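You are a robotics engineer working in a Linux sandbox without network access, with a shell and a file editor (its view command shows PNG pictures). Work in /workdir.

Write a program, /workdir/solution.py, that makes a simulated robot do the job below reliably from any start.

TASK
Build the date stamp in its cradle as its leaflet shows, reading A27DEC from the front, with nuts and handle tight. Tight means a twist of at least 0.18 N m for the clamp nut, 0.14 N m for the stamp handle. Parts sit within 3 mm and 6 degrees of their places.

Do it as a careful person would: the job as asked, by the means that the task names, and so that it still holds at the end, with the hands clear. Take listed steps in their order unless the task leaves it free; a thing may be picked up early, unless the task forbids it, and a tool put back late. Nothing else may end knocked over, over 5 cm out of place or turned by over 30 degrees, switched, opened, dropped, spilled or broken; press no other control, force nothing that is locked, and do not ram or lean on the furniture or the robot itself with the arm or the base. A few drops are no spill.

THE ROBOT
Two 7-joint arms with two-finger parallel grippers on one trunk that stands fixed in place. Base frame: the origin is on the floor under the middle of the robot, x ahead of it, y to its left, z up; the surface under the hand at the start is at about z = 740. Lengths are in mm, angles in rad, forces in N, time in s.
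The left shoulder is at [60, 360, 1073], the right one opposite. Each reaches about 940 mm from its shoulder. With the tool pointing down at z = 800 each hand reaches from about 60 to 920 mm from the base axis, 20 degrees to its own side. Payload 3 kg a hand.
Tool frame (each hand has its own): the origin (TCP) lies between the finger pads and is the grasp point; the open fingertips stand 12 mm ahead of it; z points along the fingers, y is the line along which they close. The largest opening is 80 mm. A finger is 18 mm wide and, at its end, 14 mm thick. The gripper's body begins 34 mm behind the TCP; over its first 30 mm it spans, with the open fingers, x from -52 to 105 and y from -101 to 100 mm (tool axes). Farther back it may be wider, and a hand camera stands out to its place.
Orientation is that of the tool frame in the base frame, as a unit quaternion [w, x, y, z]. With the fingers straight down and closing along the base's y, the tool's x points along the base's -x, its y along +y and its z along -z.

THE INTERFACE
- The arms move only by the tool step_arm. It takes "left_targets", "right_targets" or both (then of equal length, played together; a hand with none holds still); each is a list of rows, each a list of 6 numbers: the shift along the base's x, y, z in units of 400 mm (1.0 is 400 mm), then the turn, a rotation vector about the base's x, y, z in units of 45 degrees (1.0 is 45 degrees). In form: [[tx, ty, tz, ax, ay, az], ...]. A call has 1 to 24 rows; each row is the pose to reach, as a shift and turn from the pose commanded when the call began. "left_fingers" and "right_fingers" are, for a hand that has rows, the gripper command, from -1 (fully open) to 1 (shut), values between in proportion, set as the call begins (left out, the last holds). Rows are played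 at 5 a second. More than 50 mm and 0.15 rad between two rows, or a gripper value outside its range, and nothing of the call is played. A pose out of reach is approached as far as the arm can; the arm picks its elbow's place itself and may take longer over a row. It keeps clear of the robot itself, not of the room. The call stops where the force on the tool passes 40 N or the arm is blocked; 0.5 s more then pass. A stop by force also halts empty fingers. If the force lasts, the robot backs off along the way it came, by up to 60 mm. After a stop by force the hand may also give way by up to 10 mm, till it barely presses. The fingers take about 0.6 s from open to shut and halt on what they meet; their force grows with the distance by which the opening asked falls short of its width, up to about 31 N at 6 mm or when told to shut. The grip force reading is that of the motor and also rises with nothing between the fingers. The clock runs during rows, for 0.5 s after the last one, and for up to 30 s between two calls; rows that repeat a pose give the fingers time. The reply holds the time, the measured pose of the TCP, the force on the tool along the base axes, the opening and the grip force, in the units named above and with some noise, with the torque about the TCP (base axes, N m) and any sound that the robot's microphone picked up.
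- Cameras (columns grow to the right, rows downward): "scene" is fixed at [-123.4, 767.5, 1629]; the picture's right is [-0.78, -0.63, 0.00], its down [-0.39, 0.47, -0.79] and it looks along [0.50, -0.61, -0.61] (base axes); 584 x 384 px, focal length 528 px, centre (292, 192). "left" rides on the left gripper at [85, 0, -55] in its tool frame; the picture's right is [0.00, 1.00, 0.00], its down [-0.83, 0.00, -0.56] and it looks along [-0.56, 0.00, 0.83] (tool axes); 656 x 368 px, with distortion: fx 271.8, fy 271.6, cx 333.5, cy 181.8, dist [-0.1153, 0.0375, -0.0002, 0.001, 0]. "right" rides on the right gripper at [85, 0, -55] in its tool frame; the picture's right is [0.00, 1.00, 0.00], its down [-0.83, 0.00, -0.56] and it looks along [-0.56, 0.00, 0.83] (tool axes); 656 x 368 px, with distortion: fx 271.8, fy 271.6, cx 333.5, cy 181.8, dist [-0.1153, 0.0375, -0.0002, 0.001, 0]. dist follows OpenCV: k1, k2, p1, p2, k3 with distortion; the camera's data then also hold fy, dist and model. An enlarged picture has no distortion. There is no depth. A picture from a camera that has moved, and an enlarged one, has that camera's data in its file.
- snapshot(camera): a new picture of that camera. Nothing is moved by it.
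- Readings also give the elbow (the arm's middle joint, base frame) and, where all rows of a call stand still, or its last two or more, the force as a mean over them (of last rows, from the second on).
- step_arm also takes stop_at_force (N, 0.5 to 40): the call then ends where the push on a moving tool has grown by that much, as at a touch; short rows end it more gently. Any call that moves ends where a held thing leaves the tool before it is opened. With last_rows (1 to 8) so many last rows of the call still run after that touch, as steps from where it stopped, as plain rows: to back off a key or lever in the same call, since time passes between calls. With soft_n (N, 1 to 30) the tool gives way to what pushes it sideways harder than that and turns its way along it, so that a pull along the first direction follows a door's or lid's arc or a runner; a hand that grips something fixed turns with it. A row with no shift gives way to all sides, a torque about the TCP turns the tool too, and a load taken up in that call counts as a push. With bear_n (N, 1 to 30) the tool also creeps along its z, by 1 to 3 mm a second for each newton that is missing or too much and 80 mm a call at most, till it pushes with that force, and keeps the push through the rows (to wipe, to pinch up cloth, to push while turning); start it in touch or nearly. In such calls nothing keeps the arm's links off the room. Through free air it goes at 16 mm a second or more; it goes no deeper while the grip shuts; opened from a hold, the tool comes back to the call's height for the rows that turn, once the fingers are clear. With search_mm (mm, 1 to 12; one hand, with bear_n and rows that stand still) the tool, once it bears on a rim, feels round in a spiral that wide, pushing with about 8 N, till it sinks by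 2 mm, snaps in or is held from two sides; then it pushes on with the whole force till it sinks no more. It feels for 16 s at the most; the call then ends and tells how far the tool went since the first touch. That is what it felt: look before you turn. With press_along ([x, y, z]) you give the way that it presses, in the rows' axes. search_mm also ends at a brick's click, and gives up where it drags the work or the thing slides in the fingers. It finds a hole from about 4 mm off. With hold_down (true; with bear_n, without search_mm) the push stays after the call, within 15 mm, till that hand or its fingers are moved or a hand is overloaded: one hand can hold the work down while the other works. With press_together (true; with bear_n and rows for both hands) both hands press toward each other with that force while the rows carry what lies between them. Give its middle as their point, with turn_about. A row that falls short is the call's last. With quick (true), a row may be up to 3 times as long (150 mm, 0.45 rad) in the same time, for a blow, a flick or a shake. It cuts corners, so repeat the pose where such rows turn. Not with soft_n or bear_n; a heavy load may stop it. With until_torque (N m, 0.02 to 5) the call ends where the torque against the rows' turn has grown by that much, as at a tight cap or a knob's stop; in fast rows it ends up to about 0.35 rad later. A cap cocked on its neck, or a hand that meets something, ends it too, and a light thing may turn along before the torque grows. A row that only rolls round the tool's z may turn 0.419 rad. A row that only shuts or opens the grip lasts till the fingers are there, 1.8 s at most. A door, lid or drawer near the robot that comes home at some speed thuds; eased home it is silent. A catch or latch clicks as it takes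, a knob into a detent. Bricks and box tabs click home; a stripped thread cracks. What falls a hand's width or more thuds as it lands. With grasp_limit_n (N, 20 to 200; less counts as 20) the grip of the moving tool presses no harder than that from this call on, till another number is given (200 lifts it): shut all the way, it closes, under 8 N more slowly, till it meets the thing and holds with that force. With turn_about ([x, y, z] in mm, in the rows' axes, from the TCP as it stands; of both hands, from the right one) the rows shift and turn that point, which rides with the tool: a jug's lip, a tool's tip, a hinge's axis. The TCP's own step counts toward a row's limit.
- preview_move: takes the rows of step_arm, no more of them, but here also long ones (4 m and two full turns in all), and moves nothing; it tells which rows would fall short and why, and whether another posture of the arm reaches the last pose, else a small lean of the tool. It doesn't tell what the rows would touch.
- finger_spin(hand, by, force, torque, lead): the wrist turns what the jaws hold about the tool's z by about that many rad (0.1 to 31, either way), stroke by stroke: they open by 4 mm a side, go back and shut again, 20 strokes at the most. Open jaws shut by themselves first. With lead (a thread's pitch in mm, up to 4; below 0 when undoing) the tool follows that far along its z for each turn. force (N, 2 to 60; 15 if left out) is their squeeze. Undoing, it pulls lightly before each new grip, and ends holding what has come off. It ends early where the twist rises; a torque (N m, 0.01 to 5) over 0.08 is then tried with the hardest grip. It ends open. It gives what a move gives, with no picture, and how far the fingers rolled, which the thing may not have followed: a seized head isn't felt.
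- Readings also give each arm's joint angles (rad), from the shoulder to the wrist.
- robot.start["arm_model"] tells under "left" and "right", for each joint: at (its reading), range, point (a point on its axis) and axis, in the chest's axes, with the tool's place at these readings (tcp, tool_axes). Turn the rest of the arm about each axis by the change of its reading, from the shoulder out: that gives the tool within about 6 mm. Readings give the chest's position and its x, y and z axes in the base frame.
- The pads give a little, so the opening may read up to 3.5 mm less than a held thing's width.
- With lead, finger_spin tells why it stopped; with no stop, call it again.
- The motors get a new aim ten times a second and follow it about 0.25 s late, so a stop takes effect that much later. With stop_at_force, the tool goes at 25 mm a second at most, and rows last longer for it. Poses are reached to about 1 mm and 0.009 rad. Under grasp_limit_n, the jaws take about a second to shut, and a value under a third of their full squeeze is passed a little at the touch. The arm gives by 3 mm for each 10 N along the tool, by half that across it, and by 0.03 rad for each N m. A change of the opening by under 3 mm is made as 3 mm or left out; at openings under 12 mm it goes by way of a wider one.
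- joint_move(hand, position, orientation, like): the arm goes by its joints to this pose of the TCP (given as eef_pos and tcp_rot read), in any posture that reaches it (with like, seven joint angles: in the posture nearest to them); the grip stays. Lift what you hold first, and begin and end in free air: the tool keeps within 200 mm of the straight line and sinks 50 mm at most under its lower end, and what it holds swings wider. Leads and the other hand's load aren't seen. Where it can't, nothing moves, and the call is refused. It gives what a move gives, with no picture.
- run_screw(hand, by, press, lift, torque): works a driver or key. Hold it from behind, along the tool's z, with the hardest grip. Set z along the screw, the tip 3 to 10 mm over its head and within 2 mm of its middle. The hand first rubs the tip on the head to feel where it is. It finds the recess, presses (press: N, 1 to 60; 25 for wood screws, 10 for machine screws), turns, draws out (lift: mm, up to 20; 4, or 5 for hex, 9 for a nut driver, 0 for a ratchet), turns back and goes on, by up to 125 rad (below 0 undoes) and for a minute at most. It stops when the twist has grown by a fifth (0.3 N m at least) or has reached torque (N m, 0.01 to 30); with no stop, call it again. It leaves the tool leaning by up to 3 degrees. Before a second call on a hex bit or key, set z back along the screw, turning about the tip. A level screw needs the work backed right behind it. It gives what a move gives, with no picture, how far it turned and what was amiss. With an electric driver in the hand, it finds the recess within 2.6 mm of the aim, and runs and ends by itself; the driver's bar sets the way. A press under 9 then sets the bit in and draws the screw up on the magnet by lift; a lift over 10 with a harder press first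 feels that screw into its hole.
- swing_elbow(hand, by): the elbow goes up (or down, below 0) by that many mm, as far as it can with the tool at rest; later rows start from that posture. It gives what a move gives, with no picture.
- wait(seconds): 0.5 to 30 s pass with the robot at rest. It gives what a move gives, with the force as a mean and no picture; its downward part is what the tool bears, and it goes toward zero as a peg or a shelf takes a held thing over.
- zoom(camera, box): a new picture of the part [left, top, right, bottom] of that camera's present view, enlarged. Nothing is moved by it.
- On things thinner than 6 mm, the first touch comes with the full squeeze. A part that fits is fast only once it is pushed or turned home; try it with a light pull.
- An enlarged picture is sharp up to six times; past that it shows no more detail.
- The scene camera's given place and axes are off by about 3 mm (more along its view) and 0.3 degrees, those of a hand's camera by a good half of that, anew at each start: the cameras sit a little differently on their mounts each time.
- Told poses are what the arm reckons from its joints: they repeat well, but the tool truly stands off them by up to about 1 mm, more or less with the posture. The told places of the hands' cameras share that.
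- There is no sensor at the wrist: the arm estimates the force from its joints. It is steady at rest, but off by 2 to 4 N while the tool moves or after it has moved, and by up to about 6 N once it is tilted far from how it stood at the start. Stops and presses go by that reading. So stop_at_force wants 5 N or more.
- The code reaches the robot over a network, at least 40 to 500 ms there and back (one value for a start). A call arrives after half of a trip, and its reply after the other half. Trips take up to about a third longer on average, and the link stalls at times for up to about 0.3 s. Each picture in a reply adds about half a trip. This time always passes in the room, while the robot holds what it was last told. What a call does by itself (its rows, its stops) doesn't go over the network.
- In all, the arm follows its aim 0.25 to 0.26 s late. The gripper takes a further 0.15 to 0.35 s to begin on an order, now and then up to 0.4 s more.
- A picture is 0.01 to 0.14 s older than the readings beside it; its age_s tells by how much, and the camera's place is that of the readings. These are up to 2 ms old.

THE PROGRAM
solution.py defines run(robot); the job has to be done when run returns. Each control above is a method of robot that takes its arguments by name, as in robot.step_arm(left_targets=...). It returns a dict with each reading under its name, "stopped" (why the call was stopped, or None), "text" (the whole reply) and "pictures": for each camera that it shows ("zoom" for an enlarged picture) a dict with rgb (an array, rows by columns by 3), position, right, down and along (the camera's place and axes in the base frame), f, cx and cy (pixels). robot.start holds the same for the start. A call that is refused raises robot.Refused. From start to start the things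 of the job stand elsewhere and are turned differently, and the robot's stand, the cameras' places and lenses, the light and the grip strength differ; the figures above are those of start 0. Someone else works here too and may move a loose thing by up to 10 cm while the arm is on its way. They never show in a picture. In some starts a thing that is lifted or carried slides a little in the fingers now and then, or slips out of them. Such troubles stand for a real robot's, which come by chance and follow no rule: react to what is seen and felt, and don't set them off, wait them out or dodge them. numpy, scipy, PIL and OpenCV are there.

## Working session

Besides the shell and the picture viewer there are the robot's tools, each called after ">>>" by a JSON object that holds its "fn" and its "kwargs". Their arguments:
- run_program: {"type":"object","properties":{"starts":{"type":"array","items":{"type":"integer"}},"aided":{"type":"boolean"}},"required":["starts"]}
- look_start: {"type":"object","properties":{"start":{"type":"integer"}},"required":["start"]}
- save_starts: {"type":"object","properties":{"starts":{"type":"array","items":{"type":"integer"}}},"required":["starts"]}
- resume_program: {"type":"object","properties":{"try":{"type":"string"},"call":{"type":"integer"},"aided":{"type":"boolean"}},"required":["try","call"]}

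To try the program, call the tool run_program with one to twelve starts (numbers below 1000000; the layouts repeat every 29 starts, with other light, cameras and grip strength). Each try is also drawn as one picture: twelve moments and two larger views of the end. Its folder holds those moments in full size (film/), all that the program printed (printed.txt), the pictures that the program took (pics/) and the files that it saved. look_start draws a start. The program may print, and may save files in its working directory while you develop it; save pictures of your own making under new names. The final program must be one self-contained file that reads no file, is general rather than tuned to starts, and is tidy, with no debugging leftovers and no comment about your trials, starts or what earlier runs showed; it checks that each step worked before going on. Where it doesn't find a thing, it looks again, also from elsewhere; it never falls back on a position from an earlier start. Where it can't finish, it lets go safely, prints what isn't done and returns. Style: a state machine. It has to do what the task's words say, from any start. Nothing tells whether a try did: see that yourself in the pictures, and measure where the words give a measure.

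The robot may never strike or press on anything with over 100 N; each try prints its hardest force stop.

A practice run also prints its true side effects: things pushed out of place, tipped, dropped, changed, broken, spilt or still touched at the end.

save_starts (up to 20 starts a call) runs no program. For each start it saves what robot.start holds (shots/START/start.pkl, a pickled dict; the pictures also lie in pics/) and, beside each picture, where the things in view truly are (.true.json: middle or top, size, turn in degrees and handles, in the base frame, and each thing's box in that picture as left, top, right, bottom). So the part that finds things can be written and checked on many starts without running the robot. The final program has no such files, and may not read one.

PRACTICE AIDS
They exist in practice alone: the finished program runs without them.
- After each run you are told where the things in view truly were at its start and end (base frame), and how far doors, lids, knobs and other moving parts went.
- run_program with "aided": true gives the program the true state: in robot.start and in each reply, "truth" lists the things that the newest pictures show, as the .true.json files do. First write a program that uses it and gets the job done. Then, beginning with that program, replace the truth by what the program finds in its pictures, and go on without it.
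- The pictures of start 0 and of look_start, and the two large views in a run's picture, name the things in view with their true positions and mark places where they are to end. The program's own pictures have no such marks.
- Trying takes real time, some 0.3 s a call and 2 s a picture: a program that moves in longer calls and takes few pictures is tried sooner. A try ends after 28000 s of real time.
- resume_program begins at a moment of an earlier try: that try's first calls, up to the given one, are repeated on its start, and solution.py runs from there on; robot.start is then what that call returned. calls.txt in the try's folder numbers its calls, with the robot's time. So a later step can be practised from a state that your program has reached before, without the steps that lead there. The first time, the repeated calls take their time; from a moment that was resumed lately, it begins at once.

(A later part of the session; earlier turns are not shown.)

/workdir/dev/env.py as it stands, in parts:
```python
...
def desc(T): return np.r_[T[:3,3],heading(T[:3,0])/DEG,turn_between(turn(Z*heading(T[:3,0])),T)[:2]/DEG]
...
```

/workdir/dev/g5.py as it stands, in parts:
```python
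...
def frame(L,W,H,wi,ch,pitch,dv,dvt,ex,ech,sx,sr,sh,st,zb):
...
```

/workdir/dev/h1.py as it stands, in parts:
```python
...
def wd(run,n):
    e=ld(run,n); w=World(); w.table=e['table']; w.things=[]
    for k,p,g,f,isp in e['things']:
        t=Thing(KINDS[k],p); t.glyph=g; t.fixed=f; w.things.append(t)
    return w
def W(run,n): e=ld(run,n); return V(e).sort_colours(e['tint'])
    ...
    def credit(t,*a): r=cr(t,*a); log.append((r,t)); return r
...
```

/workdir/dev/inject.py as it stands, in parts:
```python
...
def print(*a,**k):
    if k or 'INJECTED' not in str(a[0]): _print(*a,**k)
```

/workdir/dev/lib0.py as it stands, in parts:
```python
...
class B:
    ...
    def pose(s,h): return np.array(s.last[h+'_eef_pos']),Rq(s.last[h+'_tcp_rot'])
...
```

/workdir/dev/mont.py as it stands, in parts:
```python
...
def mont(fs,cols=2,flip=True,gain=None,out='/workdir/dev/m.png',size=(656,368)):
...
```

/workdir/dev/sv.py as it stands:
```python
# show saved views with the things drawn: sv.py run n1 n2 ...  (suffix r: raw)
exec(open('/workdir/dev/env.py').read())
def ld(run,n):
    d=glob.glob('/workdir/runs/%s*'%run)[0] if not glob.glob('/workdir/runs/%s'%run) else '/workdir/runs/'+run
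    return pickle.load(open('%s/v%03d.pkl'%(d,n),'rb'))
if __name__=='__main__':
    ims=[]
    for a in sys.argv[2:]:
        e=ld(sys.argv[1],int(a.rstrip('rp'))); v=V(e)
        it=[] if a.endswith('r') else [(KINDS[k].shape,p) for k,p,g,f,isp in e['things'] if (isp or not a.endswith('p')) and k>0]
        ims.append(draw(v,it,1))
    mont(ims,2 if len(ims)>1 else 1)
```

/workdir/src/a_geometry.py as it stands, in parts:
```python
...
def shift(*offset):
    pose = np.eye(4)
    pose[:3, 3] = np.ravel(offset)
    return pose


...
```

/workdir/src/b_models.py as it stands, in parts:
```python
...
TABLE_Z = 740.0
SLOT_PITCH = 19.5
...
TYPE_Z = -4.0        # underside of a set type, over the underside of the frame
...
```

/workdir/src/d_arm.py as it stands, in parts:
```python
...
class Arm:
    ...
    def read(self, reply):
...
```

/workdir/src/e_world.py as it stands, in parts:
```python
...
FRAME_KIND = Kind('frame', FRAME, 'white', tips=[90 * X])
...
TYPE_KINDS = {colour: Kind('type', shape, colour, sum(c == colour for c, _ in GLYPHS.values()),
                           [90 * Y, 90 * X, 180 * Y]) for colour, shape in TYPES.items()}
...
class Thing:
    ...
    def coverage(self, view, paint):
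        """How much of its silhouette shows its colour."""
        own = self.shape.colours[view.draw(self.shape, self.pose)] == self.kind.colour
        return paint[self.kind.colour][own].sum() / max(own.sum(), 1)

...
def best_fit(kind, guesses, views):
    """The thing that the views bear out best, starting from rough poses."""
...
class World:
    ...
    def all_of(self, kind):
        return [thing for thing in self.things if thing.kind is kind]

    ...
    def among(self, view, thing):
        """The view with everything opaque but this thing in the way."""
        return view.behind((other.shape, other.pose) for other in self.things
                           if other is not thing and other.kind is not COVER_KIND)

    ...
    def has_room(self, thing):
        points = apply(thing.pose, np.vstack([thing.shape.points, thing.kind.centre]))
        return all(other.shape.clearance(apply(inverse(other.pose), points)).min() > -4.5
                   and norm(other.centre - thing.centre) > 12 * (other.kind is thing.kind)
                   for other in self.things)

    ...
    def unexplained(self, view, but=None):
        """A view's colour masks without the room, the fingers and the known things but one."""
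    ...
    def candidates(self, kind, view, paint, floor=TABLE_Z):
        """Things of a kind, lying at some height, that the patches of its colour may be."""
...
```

```bash
cd /workdir && python3 dev/sv.py 033_start12 115r 117r 121r 125r && cat src/b_models*
```

```text
# ---------------------------------------------------------------------------
# The parts. Each one's origin is the middle of its underside, with z up;
# x runs along the stamp from left to right as it is read.
# ---------------------------------------------------------------------------

TEXT = 'A27DEC'
TABLE_Z = 740.0
SLOT_PITCH = 19.5
STUD_X = 73.0
POCKET_Z = 20.0      # underside of the frame, over the underside of the cradle
TYPE_Z = -4.0        # underside of a set type, over the underside of the frame
TYPE_HEIGHT = 32.0
FRAME_HEIGHT = 16.0
FRAME_STUD_TOP = 44.0
COVER_Z = TYPE_Z + TYPE_HEIGHT
COVER_THICKNESS = 7.0
COVER_STUD_TOP = 17.0
NUT_HEIGHT = 18.0
NUT_Z = 36.0         # underside of a tight nut, over the underside of the frame
HANDLE_Z = 8.3       # underside of the tight handle, over the underside of the cover

# Colour of each type, and the strokes of the character on its top.
GLYPHS = {
    'A': ('red', [[(-5.2, -6), (0, 6), (5.2, -6)], [(-3, -1.9), (3, -1.9)]]),
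    'B': ('red', [[(-3.6, 0), (1, 0), (3.4, -1.6), (3.4, -4.2), (1, -5.6), (-3.6, -5.6),
                   (-3.6, 5.7), (0.5, 5.7), (2.3, 4.3), (2.3, 1.8), (0.5, 0)]]),
    '2': ('white', [[(-3, 4.5), (-1, 5.7), (1.2, 4.8), (2.2, 2.5), (1.2, -0.5), (-2.6, -5.6),
                     (3.4, -5.6)]]),
    '3': ('white', [[(-2.4, 5.2), (0, 5.8), (2.2, 4.3), (2, 2), (-0.5, 0), (2.3, -1.6),
                     (2.1, -4.3), (-0.3, -5.6), (-2.6, -4.8)]]),
    '4': ('white', [[(2, -5.6), (2, 5.7), (-3.4, -1.4), (3.7, -1.4)]]),
    '7': ('white', [[(-3.6, 5.8), (2.6, 5.8), (-2.3, -5.3)]]),
    'C': ('blue', [[(5, 4.8), (2, 5.8), (-1.5, 5.2), (-4.2, 2.7), (-4.9, 0), (-4.2, -2.7),
                    (-1.5, -5.2), (2, -5.8), (5, -4.8)]]),
    'D': ('blue', [[(-5, 5.7), (0, 5.7), (3.5, 4), (5, 0), (3.5, -4), (0, -5.7), (-5, -5.7),
                    (-5, 5.7)]]),
    'E': ('blue', [[(3, 5.7), (-2.9, 5.7), (-2.9, -5.7), (3, -5.7)], [(-2.9, 0), (2.8, 0)]]),
}


def cradle_shape():
    def wall(xs, ys, top_xs, top_ys):
        return np.vstack([box(xs, ys, (9, 24.5)), box(top_xs, top_ys, (30,))]), 'green'

    pieces = [(box((-114, 114), (-41.5, 41.5), (0, 11.4)), 'green')]
    for s in (-1, 1):
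        xs = (s * 64, s * 86.4)
        pieces.append((box(xs, (-20.4, 20.4), (9, POCKET_Z)), 'green'))
        pieces.append(wall((s * 86.4, s * 93.9), (-27, 27), (s * 88.4, s * 93.9), (-27, 27)))
        for t in (-1, 1):
            pieces.append(wall(xs, (t * 20.4, t * 27), xs, (t * 22.4, t * 27)))
            pieces.append((lathe([(3.5, 9), (3.5, 13.2)], 12, s * 106, t * 33), 'stud'))
    return Shape(pieces, spacing=2.0)


def frame_shape():
    def bar(xs, ys, top_xs, top_ys):
        return np.vstack([box(xs, ys, (0, 13.5)), box(top_xs, top_ys, (FRAME_HEIGHT,))]), 'white'

    pieces, inner = [], (-12.4, 12.4)
    for s in (-1, 1):
        pieces.append(bar((-86, 86), (s * 12.4, s * 20), (-86, 86), (s * 13.2, s * 20)))
        pieces.append(bar((s * 57.2, s * 86), inner, (s * 57.9, s * 86), inner))
        pieces.append((lathe([(4, 15), (4, 43), (3, FRAME_STUD_TOP)], 16, s * STUD_X), 'stud'))
    for x in np.arange(-2, 3) * SLOT_PITCH:
        pieces.append(bar((x - 1.25, x + 1.25), inner, (x - 0.65, x + 0.65), inner))
    return Shape(pieces)


def type_shape(colour):
    body = [box((x - 8, 8 - x), (y - 12, 12 - y), (7.85 + z, 32 - z))
            for x, y, z in 0.4 * (1 - np.eye(3))]
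    return Shape([(np.vstack(body), colour), (box((-7.1, 7.1), (-8.75, 8.75), (1.1, 7.85)), 'rubber'),
                  (box((-5, 5), (-6.5, 6.5), (0, 1.1)), 'vague')], spacing=0.9)


def nut_shape():
    rim = apply(turn(Z * 15 * DEG), lathe([(13.5, 6), (13.5, NUT_HEIGHT)], 12))
    return Shape([(rim, 'black'), (lathe([(8, 0), (8, 6)]), 'black')],
                 [ring(4.3, NUT_HEIGHT), ring(4.3, 0)], spacing=0.9)


def handle_shape():
    return Shape([(lathe([(11.4, 0), (11.4, 12)]), 'brass'),
                  (lathe([(10.4, 12), (7.7, 23)]), 'red'),
                  (lathe([(7.7, 23), (8.7, 36)]), 'red'),
                  (lathe([(8.7, 36), (16.85, 48), (16.85, 65.5), (8.7, 72)]), 'red')],
                 [ring(4, 0)], spacing=1.4)


def cover_shape():
    return Shape([(box((-86, 86), (-18, 18), (0, COVER_THICKNESS)), 'clear'),
                  (lathe([(3, COVER_THICKNESS), (3, 16.4), (2.4, COVER_STUD_TOP)], 16), 'stud')],
                 [ring(4.8, COVER_THICKNESS, 16, x) for x in (-STUD_X, STUD_X)])


def rest_shape():
    bars = [box((s * 45, s * 55), (-26, 26), (0, 12)) for s in (-1, 1)]
    return Shape([(points, 'wood') for points in bars + [box((-45, 45), (-5, 5), (0, 5))]])


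def leaflet_shape():
    """The leaflet on its stand, with its origin in the middle of its lower edge."""
    def wedge(*corners):
        return np.array([(x, y, z) for x in (-210, 210) for y, z in corners], float)

    return Shape([(wedge((0, 0), (28, 50), (28, 0)), 'print'),
                  (wedge((28, 0), (28, 50), (148, 265), (193, 0)), 'vague')], spacing=6)


def glyph_picture(strokes):
    """A character drawn on 14 x 20 mm, at 2 px per mm."""
    canvas = np.zeros((200, 140), np.uint8)
    lines = [np.int32(np.multiply(stroke, (10, -10)) + (70, 100)) for stroke in strokes]
    cv2.polylines(canvas, lines, False, 255, 27)
    return cv2.resize(canvas, (28, 40), interpolation=cv2.INTER_AREA).astype(np.float32)


def finger_shape():
    """A finger in tool axes, its pad's face at y = 0."""
    def tip(ys):
        return np.vstack([box((-8.62, 8.62), ys, (-6.2, 8.42)), box((-6.5, 6.5), ys, (11.02,))])

    shank = np.vstack([box((-8.62, 8.62), (8.13, 15.7), (-6.2,)),
                       box((-10.74, 10.74), (16.44, 24.15), (-22,))])
    return Shape([(tip((-0.3, 3)), 'vague'), (tip((3, 9.45)), 'black'),
                  (tip((9.45, 14.4)), 'white'), (shank, 'white'),
                  (box((-11.5, 11.5), (12, 28), (-40, -21)), 'vague')], spacing=0.6)


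CRADLE, FRAME, COVER = cradle_shape(), frame_shape(), cover_shape()
COVER_STUD = Shape(COVER.pieces[1:], spacing=0.4)
NUT, HANDLE, FINGER = nut_shape(), handle_shape(), finger_shape()
REST, LEAFLET = rest_shape(), leaflet_shape()
HOLDERS = [Shape([(box((-x, x), (-28, 28), (0, 18)), 'wood')], spacing=3) for x in (100, 80)]
TYPES = {colour: type_shape(colour) for colour in ('red', 'white', 'blue')}
GLYPH_PICTURES = {glyph: glyph_picture(strokes) for glyph, (_, strokes) in GLYPHS.items()}


def fingers_at(tool, opening):
    return [(FINGER, tool @ turn(Z * a) @ shift(0, opening / 2, 0)) for a in (0, np.pi)]
```

View /workdir/dev/m.png

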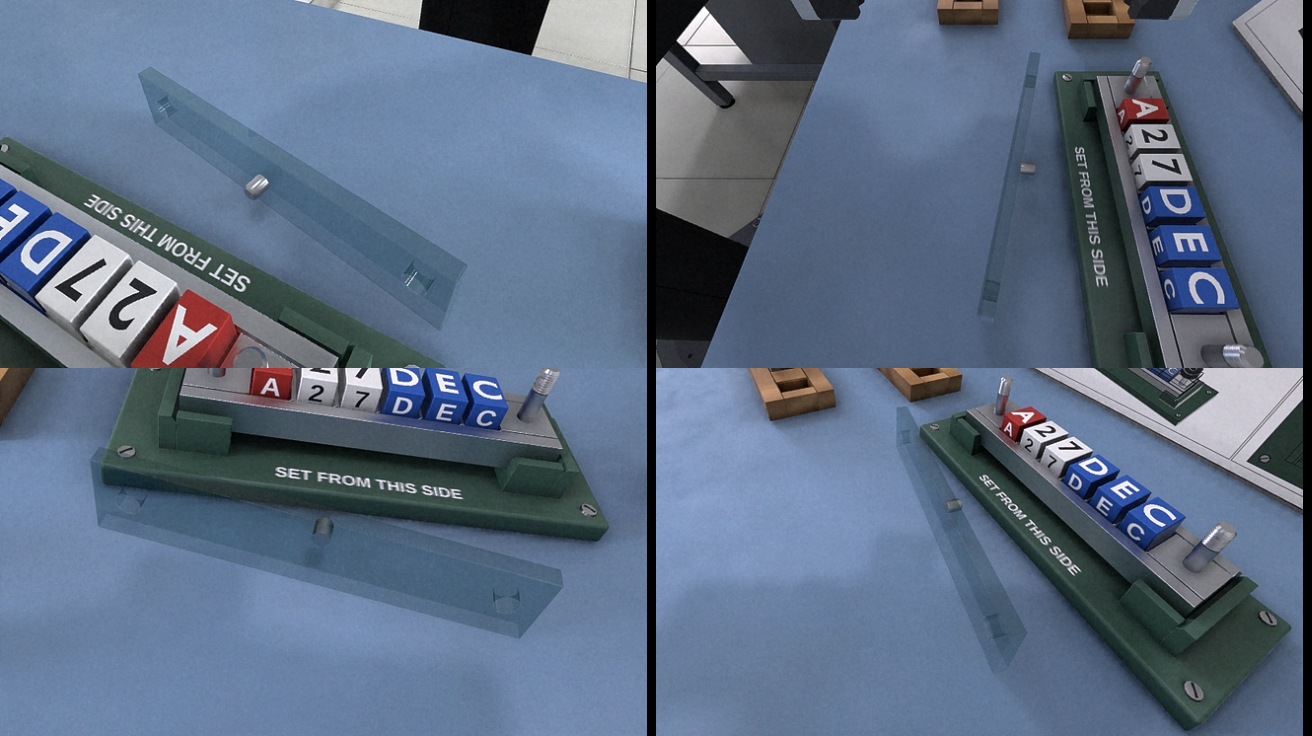

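```bash
cd /workdir && f() { awk '!/^    v[0-9]+ [a-z?]+ \[/ || prev !~ /^    v[0-9]+ [a-z?]+ \[/ {print} {prev=$0}' runs/$1/trace.txt; }; f 033_start6 | grep -n -E '!!|  R ' | grep -v rolled | cut -c1-200; echo; f 033_start6 | sed -n '14,62p' | cut -c1-160
```

```text
37:  !! INJECTED: the held thing left the tool open 0.0 [613.2 -42.3 833.4  94.9 179.7]
50:      R stopped in row 5 (right hand): the held thing left the tool; the commanded pose is now the measured one open 0.0
51:  !! stopped in row 5 (right hand): the held thing left the tool; the commanded pose is now the measured one open 0.0 [613.1 -41.4 818.4 -85.1 179.6]
85:      R the right tool went since the first touch: [-0.5, 0.5, -2.7] | stopped in row 3 (right hand): it sank and bears again, or is held from two sides; the commanded pose is now the measured one 
86:  !! it did not go home open 40.2 [635.  -24.1 772.1 -92.3 179.2]
96:      R stopped in row 6 (right hand): the force on the tool passed its limit at 40 N (the readings are from after the stop); the commanded pose is now the measured one open 39.8
204:  !! INJECTED: the held thing left the tool open 0.0 [635.4 -54.6 850.5  90.  179.6]
240:  !! INJECTED: the held thing left the tool open 0.0 [634.7 -74.2 865.2 -90.1 180. ]
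270:  !! the fingers met something open 15.6 [ 563.6 -252.7  780.2  176.8  168.6]
291:      R the right tool went since the first touch: [-0.4, 2.3, -0.1] | stopped in row 3 (right hand): it sank and bears again, or is held from two sides; the commanded pose is now the measured one
307:  !! INJECTED: the held thing left the tool open 0.0 [ 635.5  -96.8  851.1 -111.1  179.6]
467:  !! INJECTED: the held thing left the tool open 0.0 [ 659.8 -359.7  865.5 -105.3  119.8]

    v12 new type 4 [520.6 217.2 740.  -90.1   0. ] 0.89
    v12 new type 2 [709.7   0.9 740.   10.7   0. ] 0.78
    v12 new type 7 [544.4  24.4 740.   61.8   0. ] 0.74
    v12 new type C [474.1  -9.7 740.  -52.9   0. ] 0.77
    v12 new type D [647.4 396.  740.  128.1   0. ] 0.78
    v12 new type E [747.1 187.8 740.   26.8   0. ] 0.72
    v12 new nut None [ 656.2 -194.4  740.    14.3    0. ] 0.81
    v12 new nut None [ 625.8 -301.1  740.    14.7    0. ] 0.79
    v12 new cover None [ 571.  -247.1  743.8   86.8    5. ] 0.67
    v14 cradle [-0.45  0.33  0.89  0.    0.    0.01] 0.7
74 INSPECT fit type frame right 0.5
    v16 locate True type 2 [711.4   0.8 740.5   9.8   0. ] 0.88
    plan ('left', 16, 'lean', np.float64(0.0), '[ 0.  0. 26.]', 'tilts', [0, 0], '[516. -84. 740.   0.   0.]', False) 4s
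80 PICK fit type frame right 0.5
      ELBOW right [183.1, -217.0, 1339.1] [ 1.18  0.41 -0.81  2.04  0.4   0.85  0.49] [ 602.2 -124.2  937.4]
    v17 type [-0.32 -0.57 -0.3   0.    0.   -0.13] 0.89
    feel [-0.48  0.51  0.65  0.    0.   -0.27]
    feel [ 0.72 -0.19 -0.15  0.    0.    0.14]
    shut 16.0 33.0
    v18 held type [ 0.26  0.14 -0.01 -0.05 -0.29  0.06] 0.82
111 CARRY fit type frame left 0.5
    plan ('left', 16, 'lean', np.float64(0.3), '[-0.14 -0.26 25.98]', 'tilts', [0, 0], '[516. -84. 740.   0.   0.]', False) 3s
    shut 0.0 26.5
  !! INJECTED: the held thing left the tool open 0.0 [613.2 -42.3 833.4  94.9 179.7]
122 RECOVER fit type frame left 1.5
126 SEARCH fit type frame left 2.0
      ELBOW right [34.1, -420.2, 1393.1] [ 0.64 -0.41 -0.41  2.52 -0.19  1.   -0.33] [ 465.3 -273.3 1048.7]
    v21 type [ 0.69 -0.87 -0.49  0.    0.    3.01] 0.68
157 INSPECT fit type frame right 2.5
    v25 locate True type 2 [613.1 -41.5 752.6   4.6   0.1] 0.75
    plan ('right', 16, 'lean', np.float64(0.0), '[ 0.  0. 26.]', 'tilts', [0, 0], '[ 732. -168.  740.  -45.    0.]', False) 4s
196 PICK fit type frame right 2.5
    v26 type [ 0.12  0.15 -0.01  0.   -0.    0.28] 0.74
    feel [-0.55 -0.19  0.35 -0.05  0.16 -0.29]
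    feel [-0.07  0.01 -0.15  0.12 -0.16  0.04]
    shut 16.0 32.3
      R stopped in row 5 (right hand): the held thing left the tool; the commanded pose is now the measured one open 0.0
  !! stopped in row 5 (right hand): the held thing left the tool; the commanded pose is now the measured one open 0.0 [613.1 -41.4 818.4 -85.1 179.6]
220 RECOVER fit type frame right 3.5
224 SEARCH fit type frame right 4.0
    v29 type [-0.52  0.52  0.14  0.    0.    0.74] 0.86
254 INSPECT fit type frame left 4.5
    v33 locate True type 2 [613.9 -41.5 752.3   5.1   0.2] 0.87
    plan ('left', 16, 'lean', np.float64(0.0), '[ 0.  0. 22.]', 'tilts', [0, 0], '[516. -84. 740. -45.   0.]', False) 4s
296 PICK fit type frame left 4.5
    v34 type [ 0.17 -0.4   0.05  0.   -0.   -0.12] 0.87
    feel [-0.64  0.36 -0.04 -0.17 -0.1   0.12]
    feel [ 0.69 -0.34 -0.24 -0.17 -0.1  -0.36]
    shut 16.0 33.0
```

```bash
cd /workdir && f() { awk '!/^    v[0-9]+ [a-z?]+ \[/ || prev !~ /^    v[0-9]+ [a-z?]+ \[/ {print} {prev=$0}' runs/$1/trace.txt; }; f 033_start6 | sed -n '68,106p;262,272p' | cut -c1-170; grep -n "" runs/033_start6/calls.txt | awk -F'[ :]' '{print}' | sed -n '1,3p' | cut -c1-200
```

```text
    feel [-0.15  0.14  2.13  0.14  0.04 -0.06]
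341 INSPECT fit type frame left 5.0
    v37 new rest None [ 555.3 -298.4  740.    86.3    0. ] 0.77
    v38 locate True frame None [ 563.6 -410.9  740.    14.4    0. ] 0.67
    plan ('right', 40, 'lean', np.float64(0.0), '[ 0.  0. 14.]', 'tilts', [0, 0], '[635.5 -24.8 760.9  90.1   0. ]', True) 2s
357 PICK fit type frame right 5.0
    v39 frame [ 0.5  -0.15  0.59  0.    0.    0.08] 0.62
    feel [-0.25 -0.16 -0.14  0.14 -0.21  0.01]
    feel [ 0.25  0.14  0.56 -0.34 -0.04  0.01]
    shut 39.8 33.2
    v40 held frame [ 0.26 -0.09  0.18 -0.03 -0.28  0.  ] 0.58
377 CARRY fit type frame right 5.0
    plan ('right', 40, 'lean', np.float64(0.3), '[ 0.26  0.09 14.18]', 'tilts', [0, 0], '[635.5 -24.8 760.9  90.1   0. ]', True) 0s
    v41 held frame [ 0.09 -0.03 -0.08 -0.06  0.02  0.05] 0.65
386 INSERT fit type frame right 5.0
    feel [-0.01  0.62 -0.07  0.12  0.19  0.08]
    feel [-0.01  0.72 12.03 -0.12 -0.21 -0.08]
      R the right tool went since the first touch: [-0.5, 0.5, -2.7] | stopped in row 3 (right hand): it sank and bears again, or is held from two sides; the commanded po
  !! it did not go home open 40.2 [635.  -24.1 772.1 -92.3 179.2]
406 RECOVER fit type frame right 6.0
409 CARRY fit type frame right 6.0
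    plan ('right', 40, 'lean', np.float64(0.3), '[ 0.26  0.09 14.18]', 'tilts', [0, 0], '[635.5 -24.8 760.9  90.1   0. ]', True) 0s
    v42 held frame [ 0.87 -0.01 -3.28  0.01 -3.92 -0.29] 0.64
412 CARRY fit type frame right 6.5
    plan ('right', 40, 'lean', np.float64(4.2), '[ 0.89  0.09 10.85]', 'tilts', [0, 4], '[635.5 -24.8 760.9  90.1   0. ]', True) 0s
    v43 held frame [ 0.1  -0.   -0.24 -0.   -0.19 -0.  ] 0.64
417 INSERT fit type frame right 6.5
    feel [-0.1  -0.11  0.26 -0.02  0.03  0.28]
      R stopped in row 6 (right hand): the force on the tool passed its limit at 40 N (the readings are from after the stop); the commanded pose is now the measured one o
    feel [-0.4   0.39  4.56 -0.02  0.02 -0.2 ]
426 VERIFY fit type frame right 6.5
    v44 frame [-0.54  0.5   0.06  0.    0.   -0.06] 0.7
    seat type frame True [ 0.01 -0.03  0.06]
426 INSPECT fit type A right 0.5
    v47 locate True type A [ 813.2  233.7  739.7 -170.7    0. ] 0.78
    plan ('left', 24, 'lean', np.float64(0.0), '[ 0.  0. 34.]', 'tilts', [0, 0], '[635.   24.4 757.  -90.    0.1]', True) 1s
443 PICK fit type A left 0.5
    v48 type [-1.1   0.14  0.3   0.    0.    0.09] 0.87
    feel [ 0.2  -0.43 -0.36 -0.09 -0.35 -0.1 ]
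    seat type C True [0. 0. 0.]
913 INSPECT fit clear cover right 0.5
    v124 locate True cover None [ 568.6 -251.3  753.6   87.9   12.1] 0.45
    plan ('right', 6, 'lean', np.float64(0.0), '[ 0.   0.  20.5]', 'tilts', [12, 0], '[635.4 -25.5 788.7 -89.9   0.1]', True) 1s
928 PICK fit clear cover right 0.5
    v125 cover [-1.1   0.84 -0.43  0.03  0.49  0.  ] 0.44
    feel [ 0.41 -0.16 -0.12 -0.16  0.04  0.28]
    feel [-0.03 -0.74  6.92 -0.23  0.18 -0.18]
  !! the fingers met something open 15.6 [ 563.6 -252.7  780.2  176.8  168.6]
944 RECOVER fit clear cover right 1.5
947 INSPECT fit clear cover right 2.0
1:1 0.1 s snapshot
2:2 0.5 s snapshot
3:3 2.2 s joint_move
```

```bash
cd /workdir && cat src/c_fitting* | sed -n '1,256p'
```

```text
# ---------------------------------------------------------------------------
# Pictures, and fitting a body's edges to them
# ---------------------------------------------------------------------------

def sample(image, uv, border=cv2.BORDER_REPLICATE):
    """Bilinear values of an image at a 2-D array of pixel positions."""
    return cv2.remap(image, uv.astype(np.float32), None, cv2.INTER_LINEAR, borderMode=border)


def blur(image, sigma):
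    return cv2.GaussianBlur(image, (0, 0), sigma)


def local_mean(image, mask, sigma):
    mask = np.float32(mask)
    return blur(image * mask, sigma) / (blur(mask, sigma) + 1e-4)


class Camera:
    def __init__(self, pose, f, centre, size):
        self.pose, self.eye, self.f = pose, pose[:3, 3], f
        self.centre, self.size = np.asarray(centre), np.asarray(size)

    def project(self, points):
        local = (np.asarray(points) - self.eye) @ self.pose[:3, :3]
        return local[..., :2] / np.maximum(local[..., 2:], 1.0) * self.f + self.centre

    def on_level(self, uv, z):
        flat = (np.asarray(uv) - self.centre) / self.f
        rays = np.concatenate([flat, np.ones_like(flat[..., :1])], -1) @ self.pose[:3, :3].T
        return self.eye + rays * ((z - self.eye[2]) / np.minimum(rays[..., 2:], -0.02))

    def grid(self):
        return np.dstack(np.meshgrid(*map(np.arange, self.size)))

    def inside(self, uv, margin=3):
        return ((uv >= margin) & (uv < self.size - 1 - margin)).all(-1)

    def scale(self, point):
        """Pixels per mm at a point."""
        return self.f / max((point - self.eye) @ self.pose[:3, 2], 1.0)

    def draw(self, shape, pose):
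        """For each pixel, the number of the body's piece that shows there, or -1."""
        canvas = np.full(self.size[::-1], -1, np.int16)
        pieces = [apply(inverse(self.pose) @ pose, points) for points, _ in shape.pieces]
        for k in np.argsort([-norm(points.mean(0)) for points in pieces]):
            ahead = pieces[k][:, 2] > 20
            a, b = pieces[k][ahead, None], pieces[k][~ahead]
            cuts = a + (b - a) * (a[..., 2:] - 20) / (a[..., 2:] - b[:, 2:])
            points = np.vstack([a[:, 0], cuts.reshape(-1, 3)])
            if len(points):
                uv = np.rint(points[:, :2] / points[:, 2:] * self.f + self.centre)
                cv2.fillConvexPoly(canvas, cv2.convexHull(np.int32(uv)), int(k))
        return canvas


class View(Camera):
    """An undistorted picture with its camera; blockers are (shape, pose) pairs in the way."""

    def __init__(self, picture, pose, blockers=()):
        self.rgb = picture['rgb'].astype(np.float32)
        super().__init__(pose, picture['f'], (picture['cx'] - 0.5, picture['cy'] - 0.5),
                         self.rgb.shape[1::-1])
        self.blockers = list(blockers)
        self.tone = blur(np.log(self.rgb + 40), 0.7)
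        self.light = blur(self.rgb, 0.7)
        self.grain = 1.5 * np.median(norm(self.tone[::3, 2:] - self.tone[::3, :-2], axis=2)) / 2
        red, green, blue = cv2.split(np.log(blur(self.rgb, 1) + 4))
        self.tints = np.dstack([red - blue, green - (red + blue) / 2, (red + green + blue) / 3])
        self.paint = {}

    def behind(self, blockers):
        view = copy.copy(self)
        view.blockers = self.blockers + list(blockers)
        return view

    def shows(self, points, margin=3):
        seen = self.inside(self.project(points), margin)
        for shape, pose in self.blockers:
            back = inverse(pose)
            eye = apply(back, self.eye)
            rays = apply(back, points) - eye
            near = seen & (norm(np.cross(unit(rays), shape.middle - eye), axis=1) < shape.radius)
            if near.any():
                seen[near] = shape.cast(eye, unit(rays[near]))[0] > norm(rays[near], axis=1) - 0.5
        return seen

    def sort_colours(self, table_tint):
        """Work out a mask for each colour of part, judged against the table's colour."""
        alike = norm(self.tints[..., :2] - table_tint[:2], axis=2) < 0.1
        if alike.mean() > 0.1:
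            table_tint = np.median(self.tints[alike][::7], axis=0)
        warm, green, light = cv2.split(self.tints - np.float32(table_tint))
        table = (abs(warm + 0.03) < 0.16) & (abs(green) < 0.09) & (light > -0.9)
        light = light - local_mean(light, table, 25)
        grey = (warm > 0.13) & (warm < 0.6) & (green < 0.09)
        black = (light < -0.8) & (warm > -0.25) & (warm < 0.6) & (green < 0.09) | grey & (light < -0.3)
        masks = {'table': table, 'print': ~table, 'black': black, 'white': grey & (light > -0.6),
                 'green': (green > 0.09) & (warm < 0.6), 'blue': warm < -0.25,
                 'red': (warm > 0.55) & (green < -0.1), 'wood': (warm > 0.6) & (green > -0.1),
                 'brass': (warm > 0.8) & (green > 0.08), 'rubber': (light < -0.5) & (warm > 0)}
        self.paint = {colour: np.float32(mask) for colour, mask in masks.items()}
        span = np.clip(14 * self.scale(self.on_level(self.size / 2, TABLE_Z)), 8, 60)
        teal, clear = green - 0.15 * warm - 0.1 * light, 0
        for ground, weight in (('table', 1), ('green', 0.4)):
            mask = cv2.erode(self.paint[ground], np.ones((5, 5)))
            excess = local_mean(teal, mask, 1.2) - local_mean(teal, mask, span)
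            clear += weight * mask * np.clip(excess / 0.025, -1, 1)
        self.paint['clear'] = clear
        return self


class Outline:
    """The edge samples of a body that one view shows."""

    def __init__(self, shape, pose, view, most=900):
        index = np.flatnonzero(shape.visible_edges(apply(inverse(pose), view.eye)))
        index = index[view.shows(apply(pose, shape.points[index]))]
        self.index = index[::len(index) // most + 1]
        self.points, self.tangents = shape.points[self.index], shape.tangents[self.index]
        self.edge_of = shape.edge_of[self.index]
        self.view = view

    def pixels(self, pose):
        """Picture positions of the samples and the directions across their edges."""
        uv = self.view.project(apply(pose, self.points))
        along = unit(self.view.project(apply(pose, self.points + 0.1 * self.tangents)) - uv)
        return uv, along[:, ::-1] * [1, -1]

    def steps(self, image, uv, across, reach):
        """Size of the picture's change across each edge, at offsets of -reach to reach px."""
        offsets = np.arange(-reach - 1, reach + 2)[None, :, None]
        line = uv[:, None] + offsets * across[:, None]
        along = across[:, None, ::-1] * [1, -1]
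        profile = sum(sample(image, line + k * along) for k in (-3, -1.5, 0, 1.5, 3)) / 5
        change = (profile[:, 2:] - profile[:, :-2]) / 2
        same = (self.edge_of[1:] == self.edge_of[:-1]) & (norm(uv[1:] - uv[:-1], axis=1) < 25)
        total, count = change.copy(), np.ones(len(uv))
        for here, there in ((np.s_[1:], np.s_[:-1]), (np.s_[:-1], np.s_[1:])):
            total[here] += change[there] * same[:, None, None]
            count[here] += same
        return norm(total, axis=2) / count[:, None]

    def ridges(self, uv, across, reach):
        """Edge evidence of 0 to 1 at the offsets where the change peaks."""
        size = self.steps(self.view.tone, uv, across, reach + 2)
        peak = size >= ndimage.maximum_filter1d(size, 5, axis=1)
        excess = np.maximum(size - 0.5 * self.view.grain, 0)
        return (peak * excess / (excess + 0.012 + self.view.grain))[:, 2:-2]

    def match(self, pose, reach):
        """Nearby picture edges: their positions, directions and strengths."""
        uv, across = self.pixels(pose)
        offsets = np.arange(-reach, reach + 1)
        ridges = self.ridges(uv, across, reach)
        best = (ridges * np.exp(-0.5 * (offsets / (0.8 * reach)) ** 2)).argmax(1)
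        uv = uv + across * offsets[best, None]
        size = self.steps(self.view.light, uv, across, 2)
        weight = np.maximum(size - 0.4 * size[:, 1:4].max(1, keepdims=True), 1e-9)
        fine = np.clip(weight @ np.arange(-2, 3) / weight.sum(1), -1, 1)
        return uv + across * fine[:, None], across, ridges[np.arange(len(uv)), best]

    def misses(self, pose, found, across):
        return ((self.view.project(apply(pose, self.points)) - found) * across).sum(1)

    def slopes(self, pose, freedom, across):
        """Pixels that the samples move across their edges for each row of freedom."""
        uv = self.view.project(apply(pose, self.points))
        return np.transpose([self.misses(moved(pose, row * 1e-3), uv, across) * 1e3
                             for row in freedom])


def outlines(shape, pose, views, most=900):
    found = [Outline(shape, pose, view, most) for view in views]
    return [outline for outline in found if len(outline.points) > 5]


def freedom(shifts, turns=(0, 0, 0), axes=np.eye(4), lever=(0, 0, 0)):
    """Rows of pose changes, each as large as its expected error (mm, degrees).

    lever leads from the point that the body turns about to the body's origin.
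    """
    rows = np.diag(np.r_[shifts, np.multiply(turns, DEG)])
    rows = np.hstack([rows[:, :3] @ axes[:3, :3].T, rows[:, 3:] @ axes[:3, :3].T])
    rows[:, :3] += np.cross(rows[:, 3:], lever)
    return rows[norm(rows, axis=1) > 0]


def search(shape, pose, views, free, trials=500):
    """Coarse fit: a shrinking random search for the pose whose edges best meet the pictures'."""
    random = np.random.default_rng(0)
    for spread in (1.0, 0.3):
        tables = []
        for outline in outlines(shape, pose, views, 300):
            uv, across = outline.pixels(pose)
            slopes = outline.slopes(pose, free * spread, across)
            typical = np.percentile(norm(slopes, axis=1), 75)
            reach = int(np.clip(2.5 * typical, 5, 90))
            tables.append((outline.ridges(uv, across, reach), slopes, reach, typical))
        if not tables:
            break
        best = np.zeros((1, len(free)))
        for width in (1.0, 0.5, 0.25, 0.12, 0.06):
            tries = best[random.integers(len(best), size=trials)]
            tries = np.vstack([best, tries + width * random.normal(size=tries.shape)])
            score = np.zeros(len(tries))
            for ridges, slopes, reach, typical in tables:
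                slack = max(1.0, 0.3 * width * typical)
                half = min(int(2 * slack), reach)
                bell = -0.25 * (np.arange(-half, half + 1) / slack) ** 2
                table = ndimage.grey_dilation(ridges, structure=bell[None], mode='constant')
                table[:, [0, -1]] = 0
                at = np.clip(np.rint(tries @ slopes.T).astype(int) + reach, 0, 2 * reach)
                score += table[np.arange(len(table)), at].mean(1) / len(tables)
            best = tries[np.argsort(0.004 * (tries ** 2).sum(1) - score)[:12]]
        pose = moved(pose, best[0] @ free * spread)
    return pose


def refine(shape, pose, views, free, reaches=(5, 3, 2), prior=None):
    """Fine fit by robust least squares, held lightly to the prior pose."""
    done = np.zeros(len(free))
    if prior is not None:
        done = np.linalg.lstsq(free.T, step_between(prior, pose), rcond=None)[0]
    for reach in reaches:
        matches = [(o, *o.match(pose, reach)) for o in outlines(shape, pose, views)]
        if not matches:
            break
        slopes = np.vstack([o.slopes(pose, free, across) for o, _, across, _ in matches])
        strength = np.concatenate([m[3] for m in matches])
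        for _ in range(4):
            miss = np.concatenate([o.misses(pose, uv, across) for o, uv, across, _ in matches])
            weighted = slopes.T * (0.1 * strength ** 2 / (1 + (miss / (0.35 * reach)) ** 2))
            step = -np.linalg.solve(weighted @ slopes + np.eye(len(free)), weighted @ miss + done)
            done += step
            pose = moved(pose, step @ free)
    return pose


def support(shape, pose, views):
    """How well the pictures' edges bear out a pose, from 0 to 1."""
    scores = []
    for outline in outlines(shape, pose, views):
        slack = max(1.2, 0.3 * outline.view.scale(apply(pose, shape.middle)))
        uv, across, strength = outline.match(pose, int(2 * slack + 0.5))
        scores.append(strength * np.exp(-0.5 * (outline.misses(pose, uv, across) / slack) ** 2))
    return float(np.concatenate(scores).mean()) if scores else 0.0


def fit(shape, pose, views, free):
    """The best pose near a guess, and its support."""
    found = refine(shape, search(shape, pose, views, free), views, free, prior=pose)
    return found, support(shape, found, views)
```

```bash
cd /workdir && cat > dev/t13.py <<'E'
import sys; sys.argv=sys.argv[:1]
exec(open('dev/h1.py').read())
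run='033_start13'; w=wd(run,137); views=[W(run,n) for n in (137,138,139)]
print([(t.kind.name,t.glyph) for t in w.things])
kind=TYPE_KINDS['blue']; frame=w.all_of(FRAME_KIND)[0]
paints=[w.unexplained(v,frame) for v in views]; clear=[w.among(v,None) for v in views]
seat=frame.pose@shift(.5*SLOT_PITCH,0,TYPE_Z); print(desc(seat))
t=best_fit(kind,[seat],clear); print(desc(t.pose),t.score,t.glyph,w.has_room(t),w.credit(t,clear,paints),[t.coverage(v,p) for v,p in zip(clear,paints)])
for k,(v,p) in enumerate(zip(views,paints)):
    for fl in TABLE_Z+np.arange(0,61,12):
        for c in w.candidates(kind,v,p,fl):
            t=best_fit(kind,[c.pose],clear[k:]+clear[:k]); print(k,fl,desc(t.pose),round(t.score,2),t.glyph,w.has_room(t),round(w.credit(t,clear,paints),2))
mont([np.hstack([v.rgb[...,::-1],np.uint8(255*np.dstack([p['blue']]*3))]) for v,p in zip(views,paints)],1)
E
python3 dev/t13.py
```

```text
[('leaflet', None), ('cradle', None), ('holder', None), ('holder', None), ('rest', None), ('frame', None), ('handle', None), ('type', 'B'), ('type', '7'), ('type', '3'), ('type', '4'), ('type', '2'), ('type', 'E'), ('type', 'C'), ('nut', None), ('nut', None), ('cover', None), ('type', 'A')]
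[685.37 -84.68 756.41 -89.95  -0.1   -0.07]
[684.29 -84.14 759.97 -89.7    3.21   0.11] 0.6517605942311009 D True 1.069052966921474 [np.float64(0.3040877367896311), np.float64(0.3350622406639004), np.float64(0.06865401987353206)]
```

View /workdir/dev/m.png

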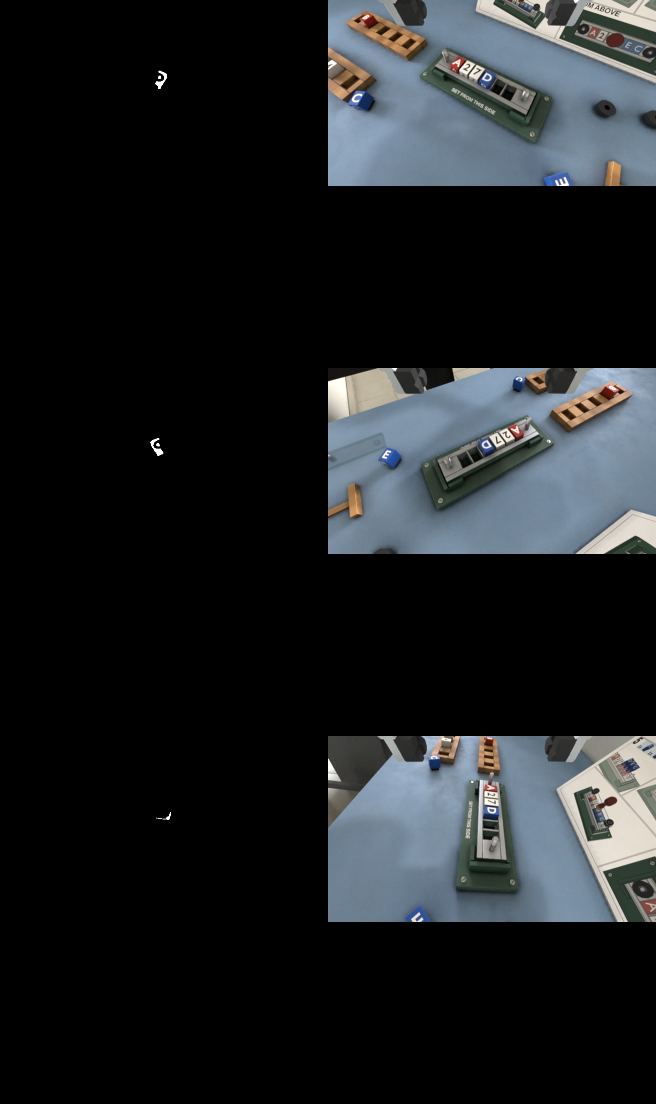

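```bash
cd /workdir && for d in runs/02[1-9]* runs/03*; do [ -f $d/trace.txt ] && awk -v d=$(basename $d) '/^[0-9]+ [A-Z_]+ /{s=$0} /!!.*(left the tool|slipped)/ && !/INJECTED/ {print d, s, $(NF-4), $(NF-3), $(NF-2)}' $d/trace.txt; done | cut -c1-120; echo; grep -h -A3 "GAUGE tighten\|SPIN tighten stamp" runs/033_start11/trace.txt | grep -E "SPIN|GAUGE|seat|  R" | tail -22 | cut -c1-230
```

```text
021_start1 318 PICK fit type 7 right 1.0 21.5 814.6 -0.7
021_start1 709 PICK fit clear cover right 0.5 690.3 -482.9 800.5
024_start1 486 CARRY fit type E left 0.5 [685.7 67.2 830.1
024_start8 131 CARRY fit type frame right 2.5 625.9 -355.1 826.6
028_start18 371 CARRY fit type E right 0.5 [458.1 94. 849.8
028_start21 128 CARRY fit type frame left 1.0 [604.7 66.9 840.2
028_start21 268 CARRY fit type frame left 5.5 [535.8 203.6 826.9
031_start16 983 PICK fit left clamp nut right 0.5 797.2 -232.1 796.2
031_start16 1061 CARRY fit left clamp nut right 4.0 [730.3 -13.1 835.9
031_start21 502 CARRY fit type E right 0.5 [618.3 -92.3 825.7
031_start21 523 PICK fit type E right 2.5 [637.2 -75.5 802.6
033_start10 307 CARRY fit type A right 1.0 [544.5 -23.5 865.2
033_start13 588 CARRY fit type A right 4.5 [563.4 -35.6 864.4
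033_start6 196 PICK fit type frame right 2.5 [613.1 -41.4 818.4
033_start9 469 CARRY fit type 2 right 2.5 489.6 -222.8 839.9

1674 GAUGE tighten left clamp nut right 0.5
1694 GAUGE tighten right clamp nut right 1.0
1736 GAUGE tighten left clamp nut right 1.5
1772 GAUGE tighten right clamp nut right 2.0
1828 GAUGE tighten left clamp nut right 2.5
1857 GAUGE tighten right clamp nut right 3.0
2158 GAUGE tighten stamp handle right 0.5
2161 SPIN tighten stamp handle right 1.0
      R fingers rolled: 3.77 | strokes: 2 open 51.0
2204 GAUGE tighten stamp handle right 1.0
2209 SPIN tighten stamp handle right 1.5
      R fingers rolled: 0.035 | strokes: 2 | stopped: the twist at the wrist rose to the torque asked for open 50.8
2231 GAUGE tighten stamp handle right 1.5
2234 SPIN tighten stamp handle right 2.0
      R fingers rolled: 0.035 | strokes: 2 | stopped: the twist at the wrist rose to the torque asked for open 50.8
2255 GAUGE tighten stamp handle right 2.0
```

```bash
cd /workdir && sed -n '/SPIN run down stamp handle/,$p' runs/033_start11/trace.txt | grep -E "^[0-9]|seat|  R" | cut -c1-170; for s in 6 9 10; do grep "seat stamp handle" runs/033_start$s/trace.txt | tail -1; grep "seat.*clamp" runs/033_start$s/trace.txt | tail -2; done; sed -n '/tighten left clamp/,/fit stamp handle/p' runs/033_start11/trace.txt | grep -E "SPIN|seat|  R" | cut -c1-150
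```

```text
2060 SPIN run down stamp handle right 1.0
      R fingers rolled: 3.578 | strokes: 2 open 51.0
      R fingers rolled: 3.578 | strokes: 2 open 50.8
      R fingers rolled: 3.578 | strokes: 2 open 50.8
      R fingers rolled: 3.578 | strokes: 2 open 51.0
      R fingers rolled: 3.578 | strokes: 2 open 50.8
2145 GAUGE run down stamp handle right 1.0
    seat stamp handle True [-0.74  0.47  0.52]
2158 GAUGE tighten stamp handle right 0.5
    seat stamp handle True [-0.69  0.33  0.71]
2161 SPIN tighten stamp handle right 1.0
      R fingers rolled: 3.77 | strokes: 2 open 51.0
      R fingers rolled: 1.553 | strokes: 3 | stopped: the twist at the wrist rose to the torque asked for open 50.8
2204 GAUGE tighten stamp handle right 1.0
    seat stamp handle True [-0.72  0.4  -0.51]
2209 SPIN tighten stamp handle right 1.5
      R fingers rolled: 0.035 | strokes: 2 | stopped: the twist at the wrist rose to the torque asked for open 50.8
2231 GAUGE tighten stamp handle right 1.5
    seat stamp handle True [-0.69  0.49 -0.29]
2234 SPIN tighten stamp handle right 2.0
      R fingers rolled: 0.035 | strokes: 2 | stopped: the twist at the wrist rose to the torque asked for open 50.8
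2255 GAUGE tighten stamp handle right 2.0
    seat stamp handle True [-0.63  0.48 -0.23]
2258 REVIEW tighten stamp handle right 2.0
    seat right clamp nut True [-0.09  0.05  0.56]
    seat left clamp nut True [-0.06 -0.06  0.14]
    seat stamp handle True [-0.69  0.17  0.02]
2271 FINISH tighten stamp handle right 2.0
    seat stamp handle True [-0.87 -0.15 -0.04]
    seat right clamp nut True [-0.1  -0.06  0.26]
    seat left clamp nut True [-0.09 -0.11  0.31]
    seat stamp handle True [ 0.2  -0.54  0.14]
    seat right clamp nut True [-0.19  0.11  0.13]
    seat left clamp nut True [-0.28  0.1   0.82]
    seat stamp handle True [-0.77  0.39 -0.39]
    seat right clamp nut True [-0.17 -0.14 -0.1 ]
    seat left clamp nut True [-0.02 -0.06  0.03]
    seat left clamp nut True [ 0.22 -0.03  1.59]
1677 SPIN tighten left clamp nut right 1.0
      R fingers rolled: 3.613 | strokes: 2 open 41.1
    seat right clamp nut True [-0.22 -0.02  1.38]
1707 SPIN tighten right clamp nut right 1.5
      R fingers rolled: 2.286 | strokes: 2 open 41.1
      R fingers rolled: 2.286 | strokes: 2 open 41.4
    seat left clamp nut True [ 0.21 -0.07  0.77]
1746 SPIN tighten left clamp nut right 2.0
      R fingers rolled: 2.985 | strokes: 3 | stopped: the twist at the wrist rose to the torque asked for open 39.8
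    seat right clamp nut True [-0.19 -0.08  0.47]
1781 SPIN tighten right clamp nut right 2.5
      R fingers rolled: 3.77 | strokes: 2 open 41.8
      R fingers rolled: 2.391 | strokes: 3 | stopped: the twist at the wrist rose to the torque asked for open 41.1
    seat left clamp nut True [ 0.13 -0.04  0.21]
1836 SPIN tighten left clamp nut right 3.0
      R fingers rolled: 0.035 | strokes: 2 | stopped: the twist at the wrist rose to the torque asked for open 38.7
    seat right clamp nut True [-0.32  0.   -0.37]
```

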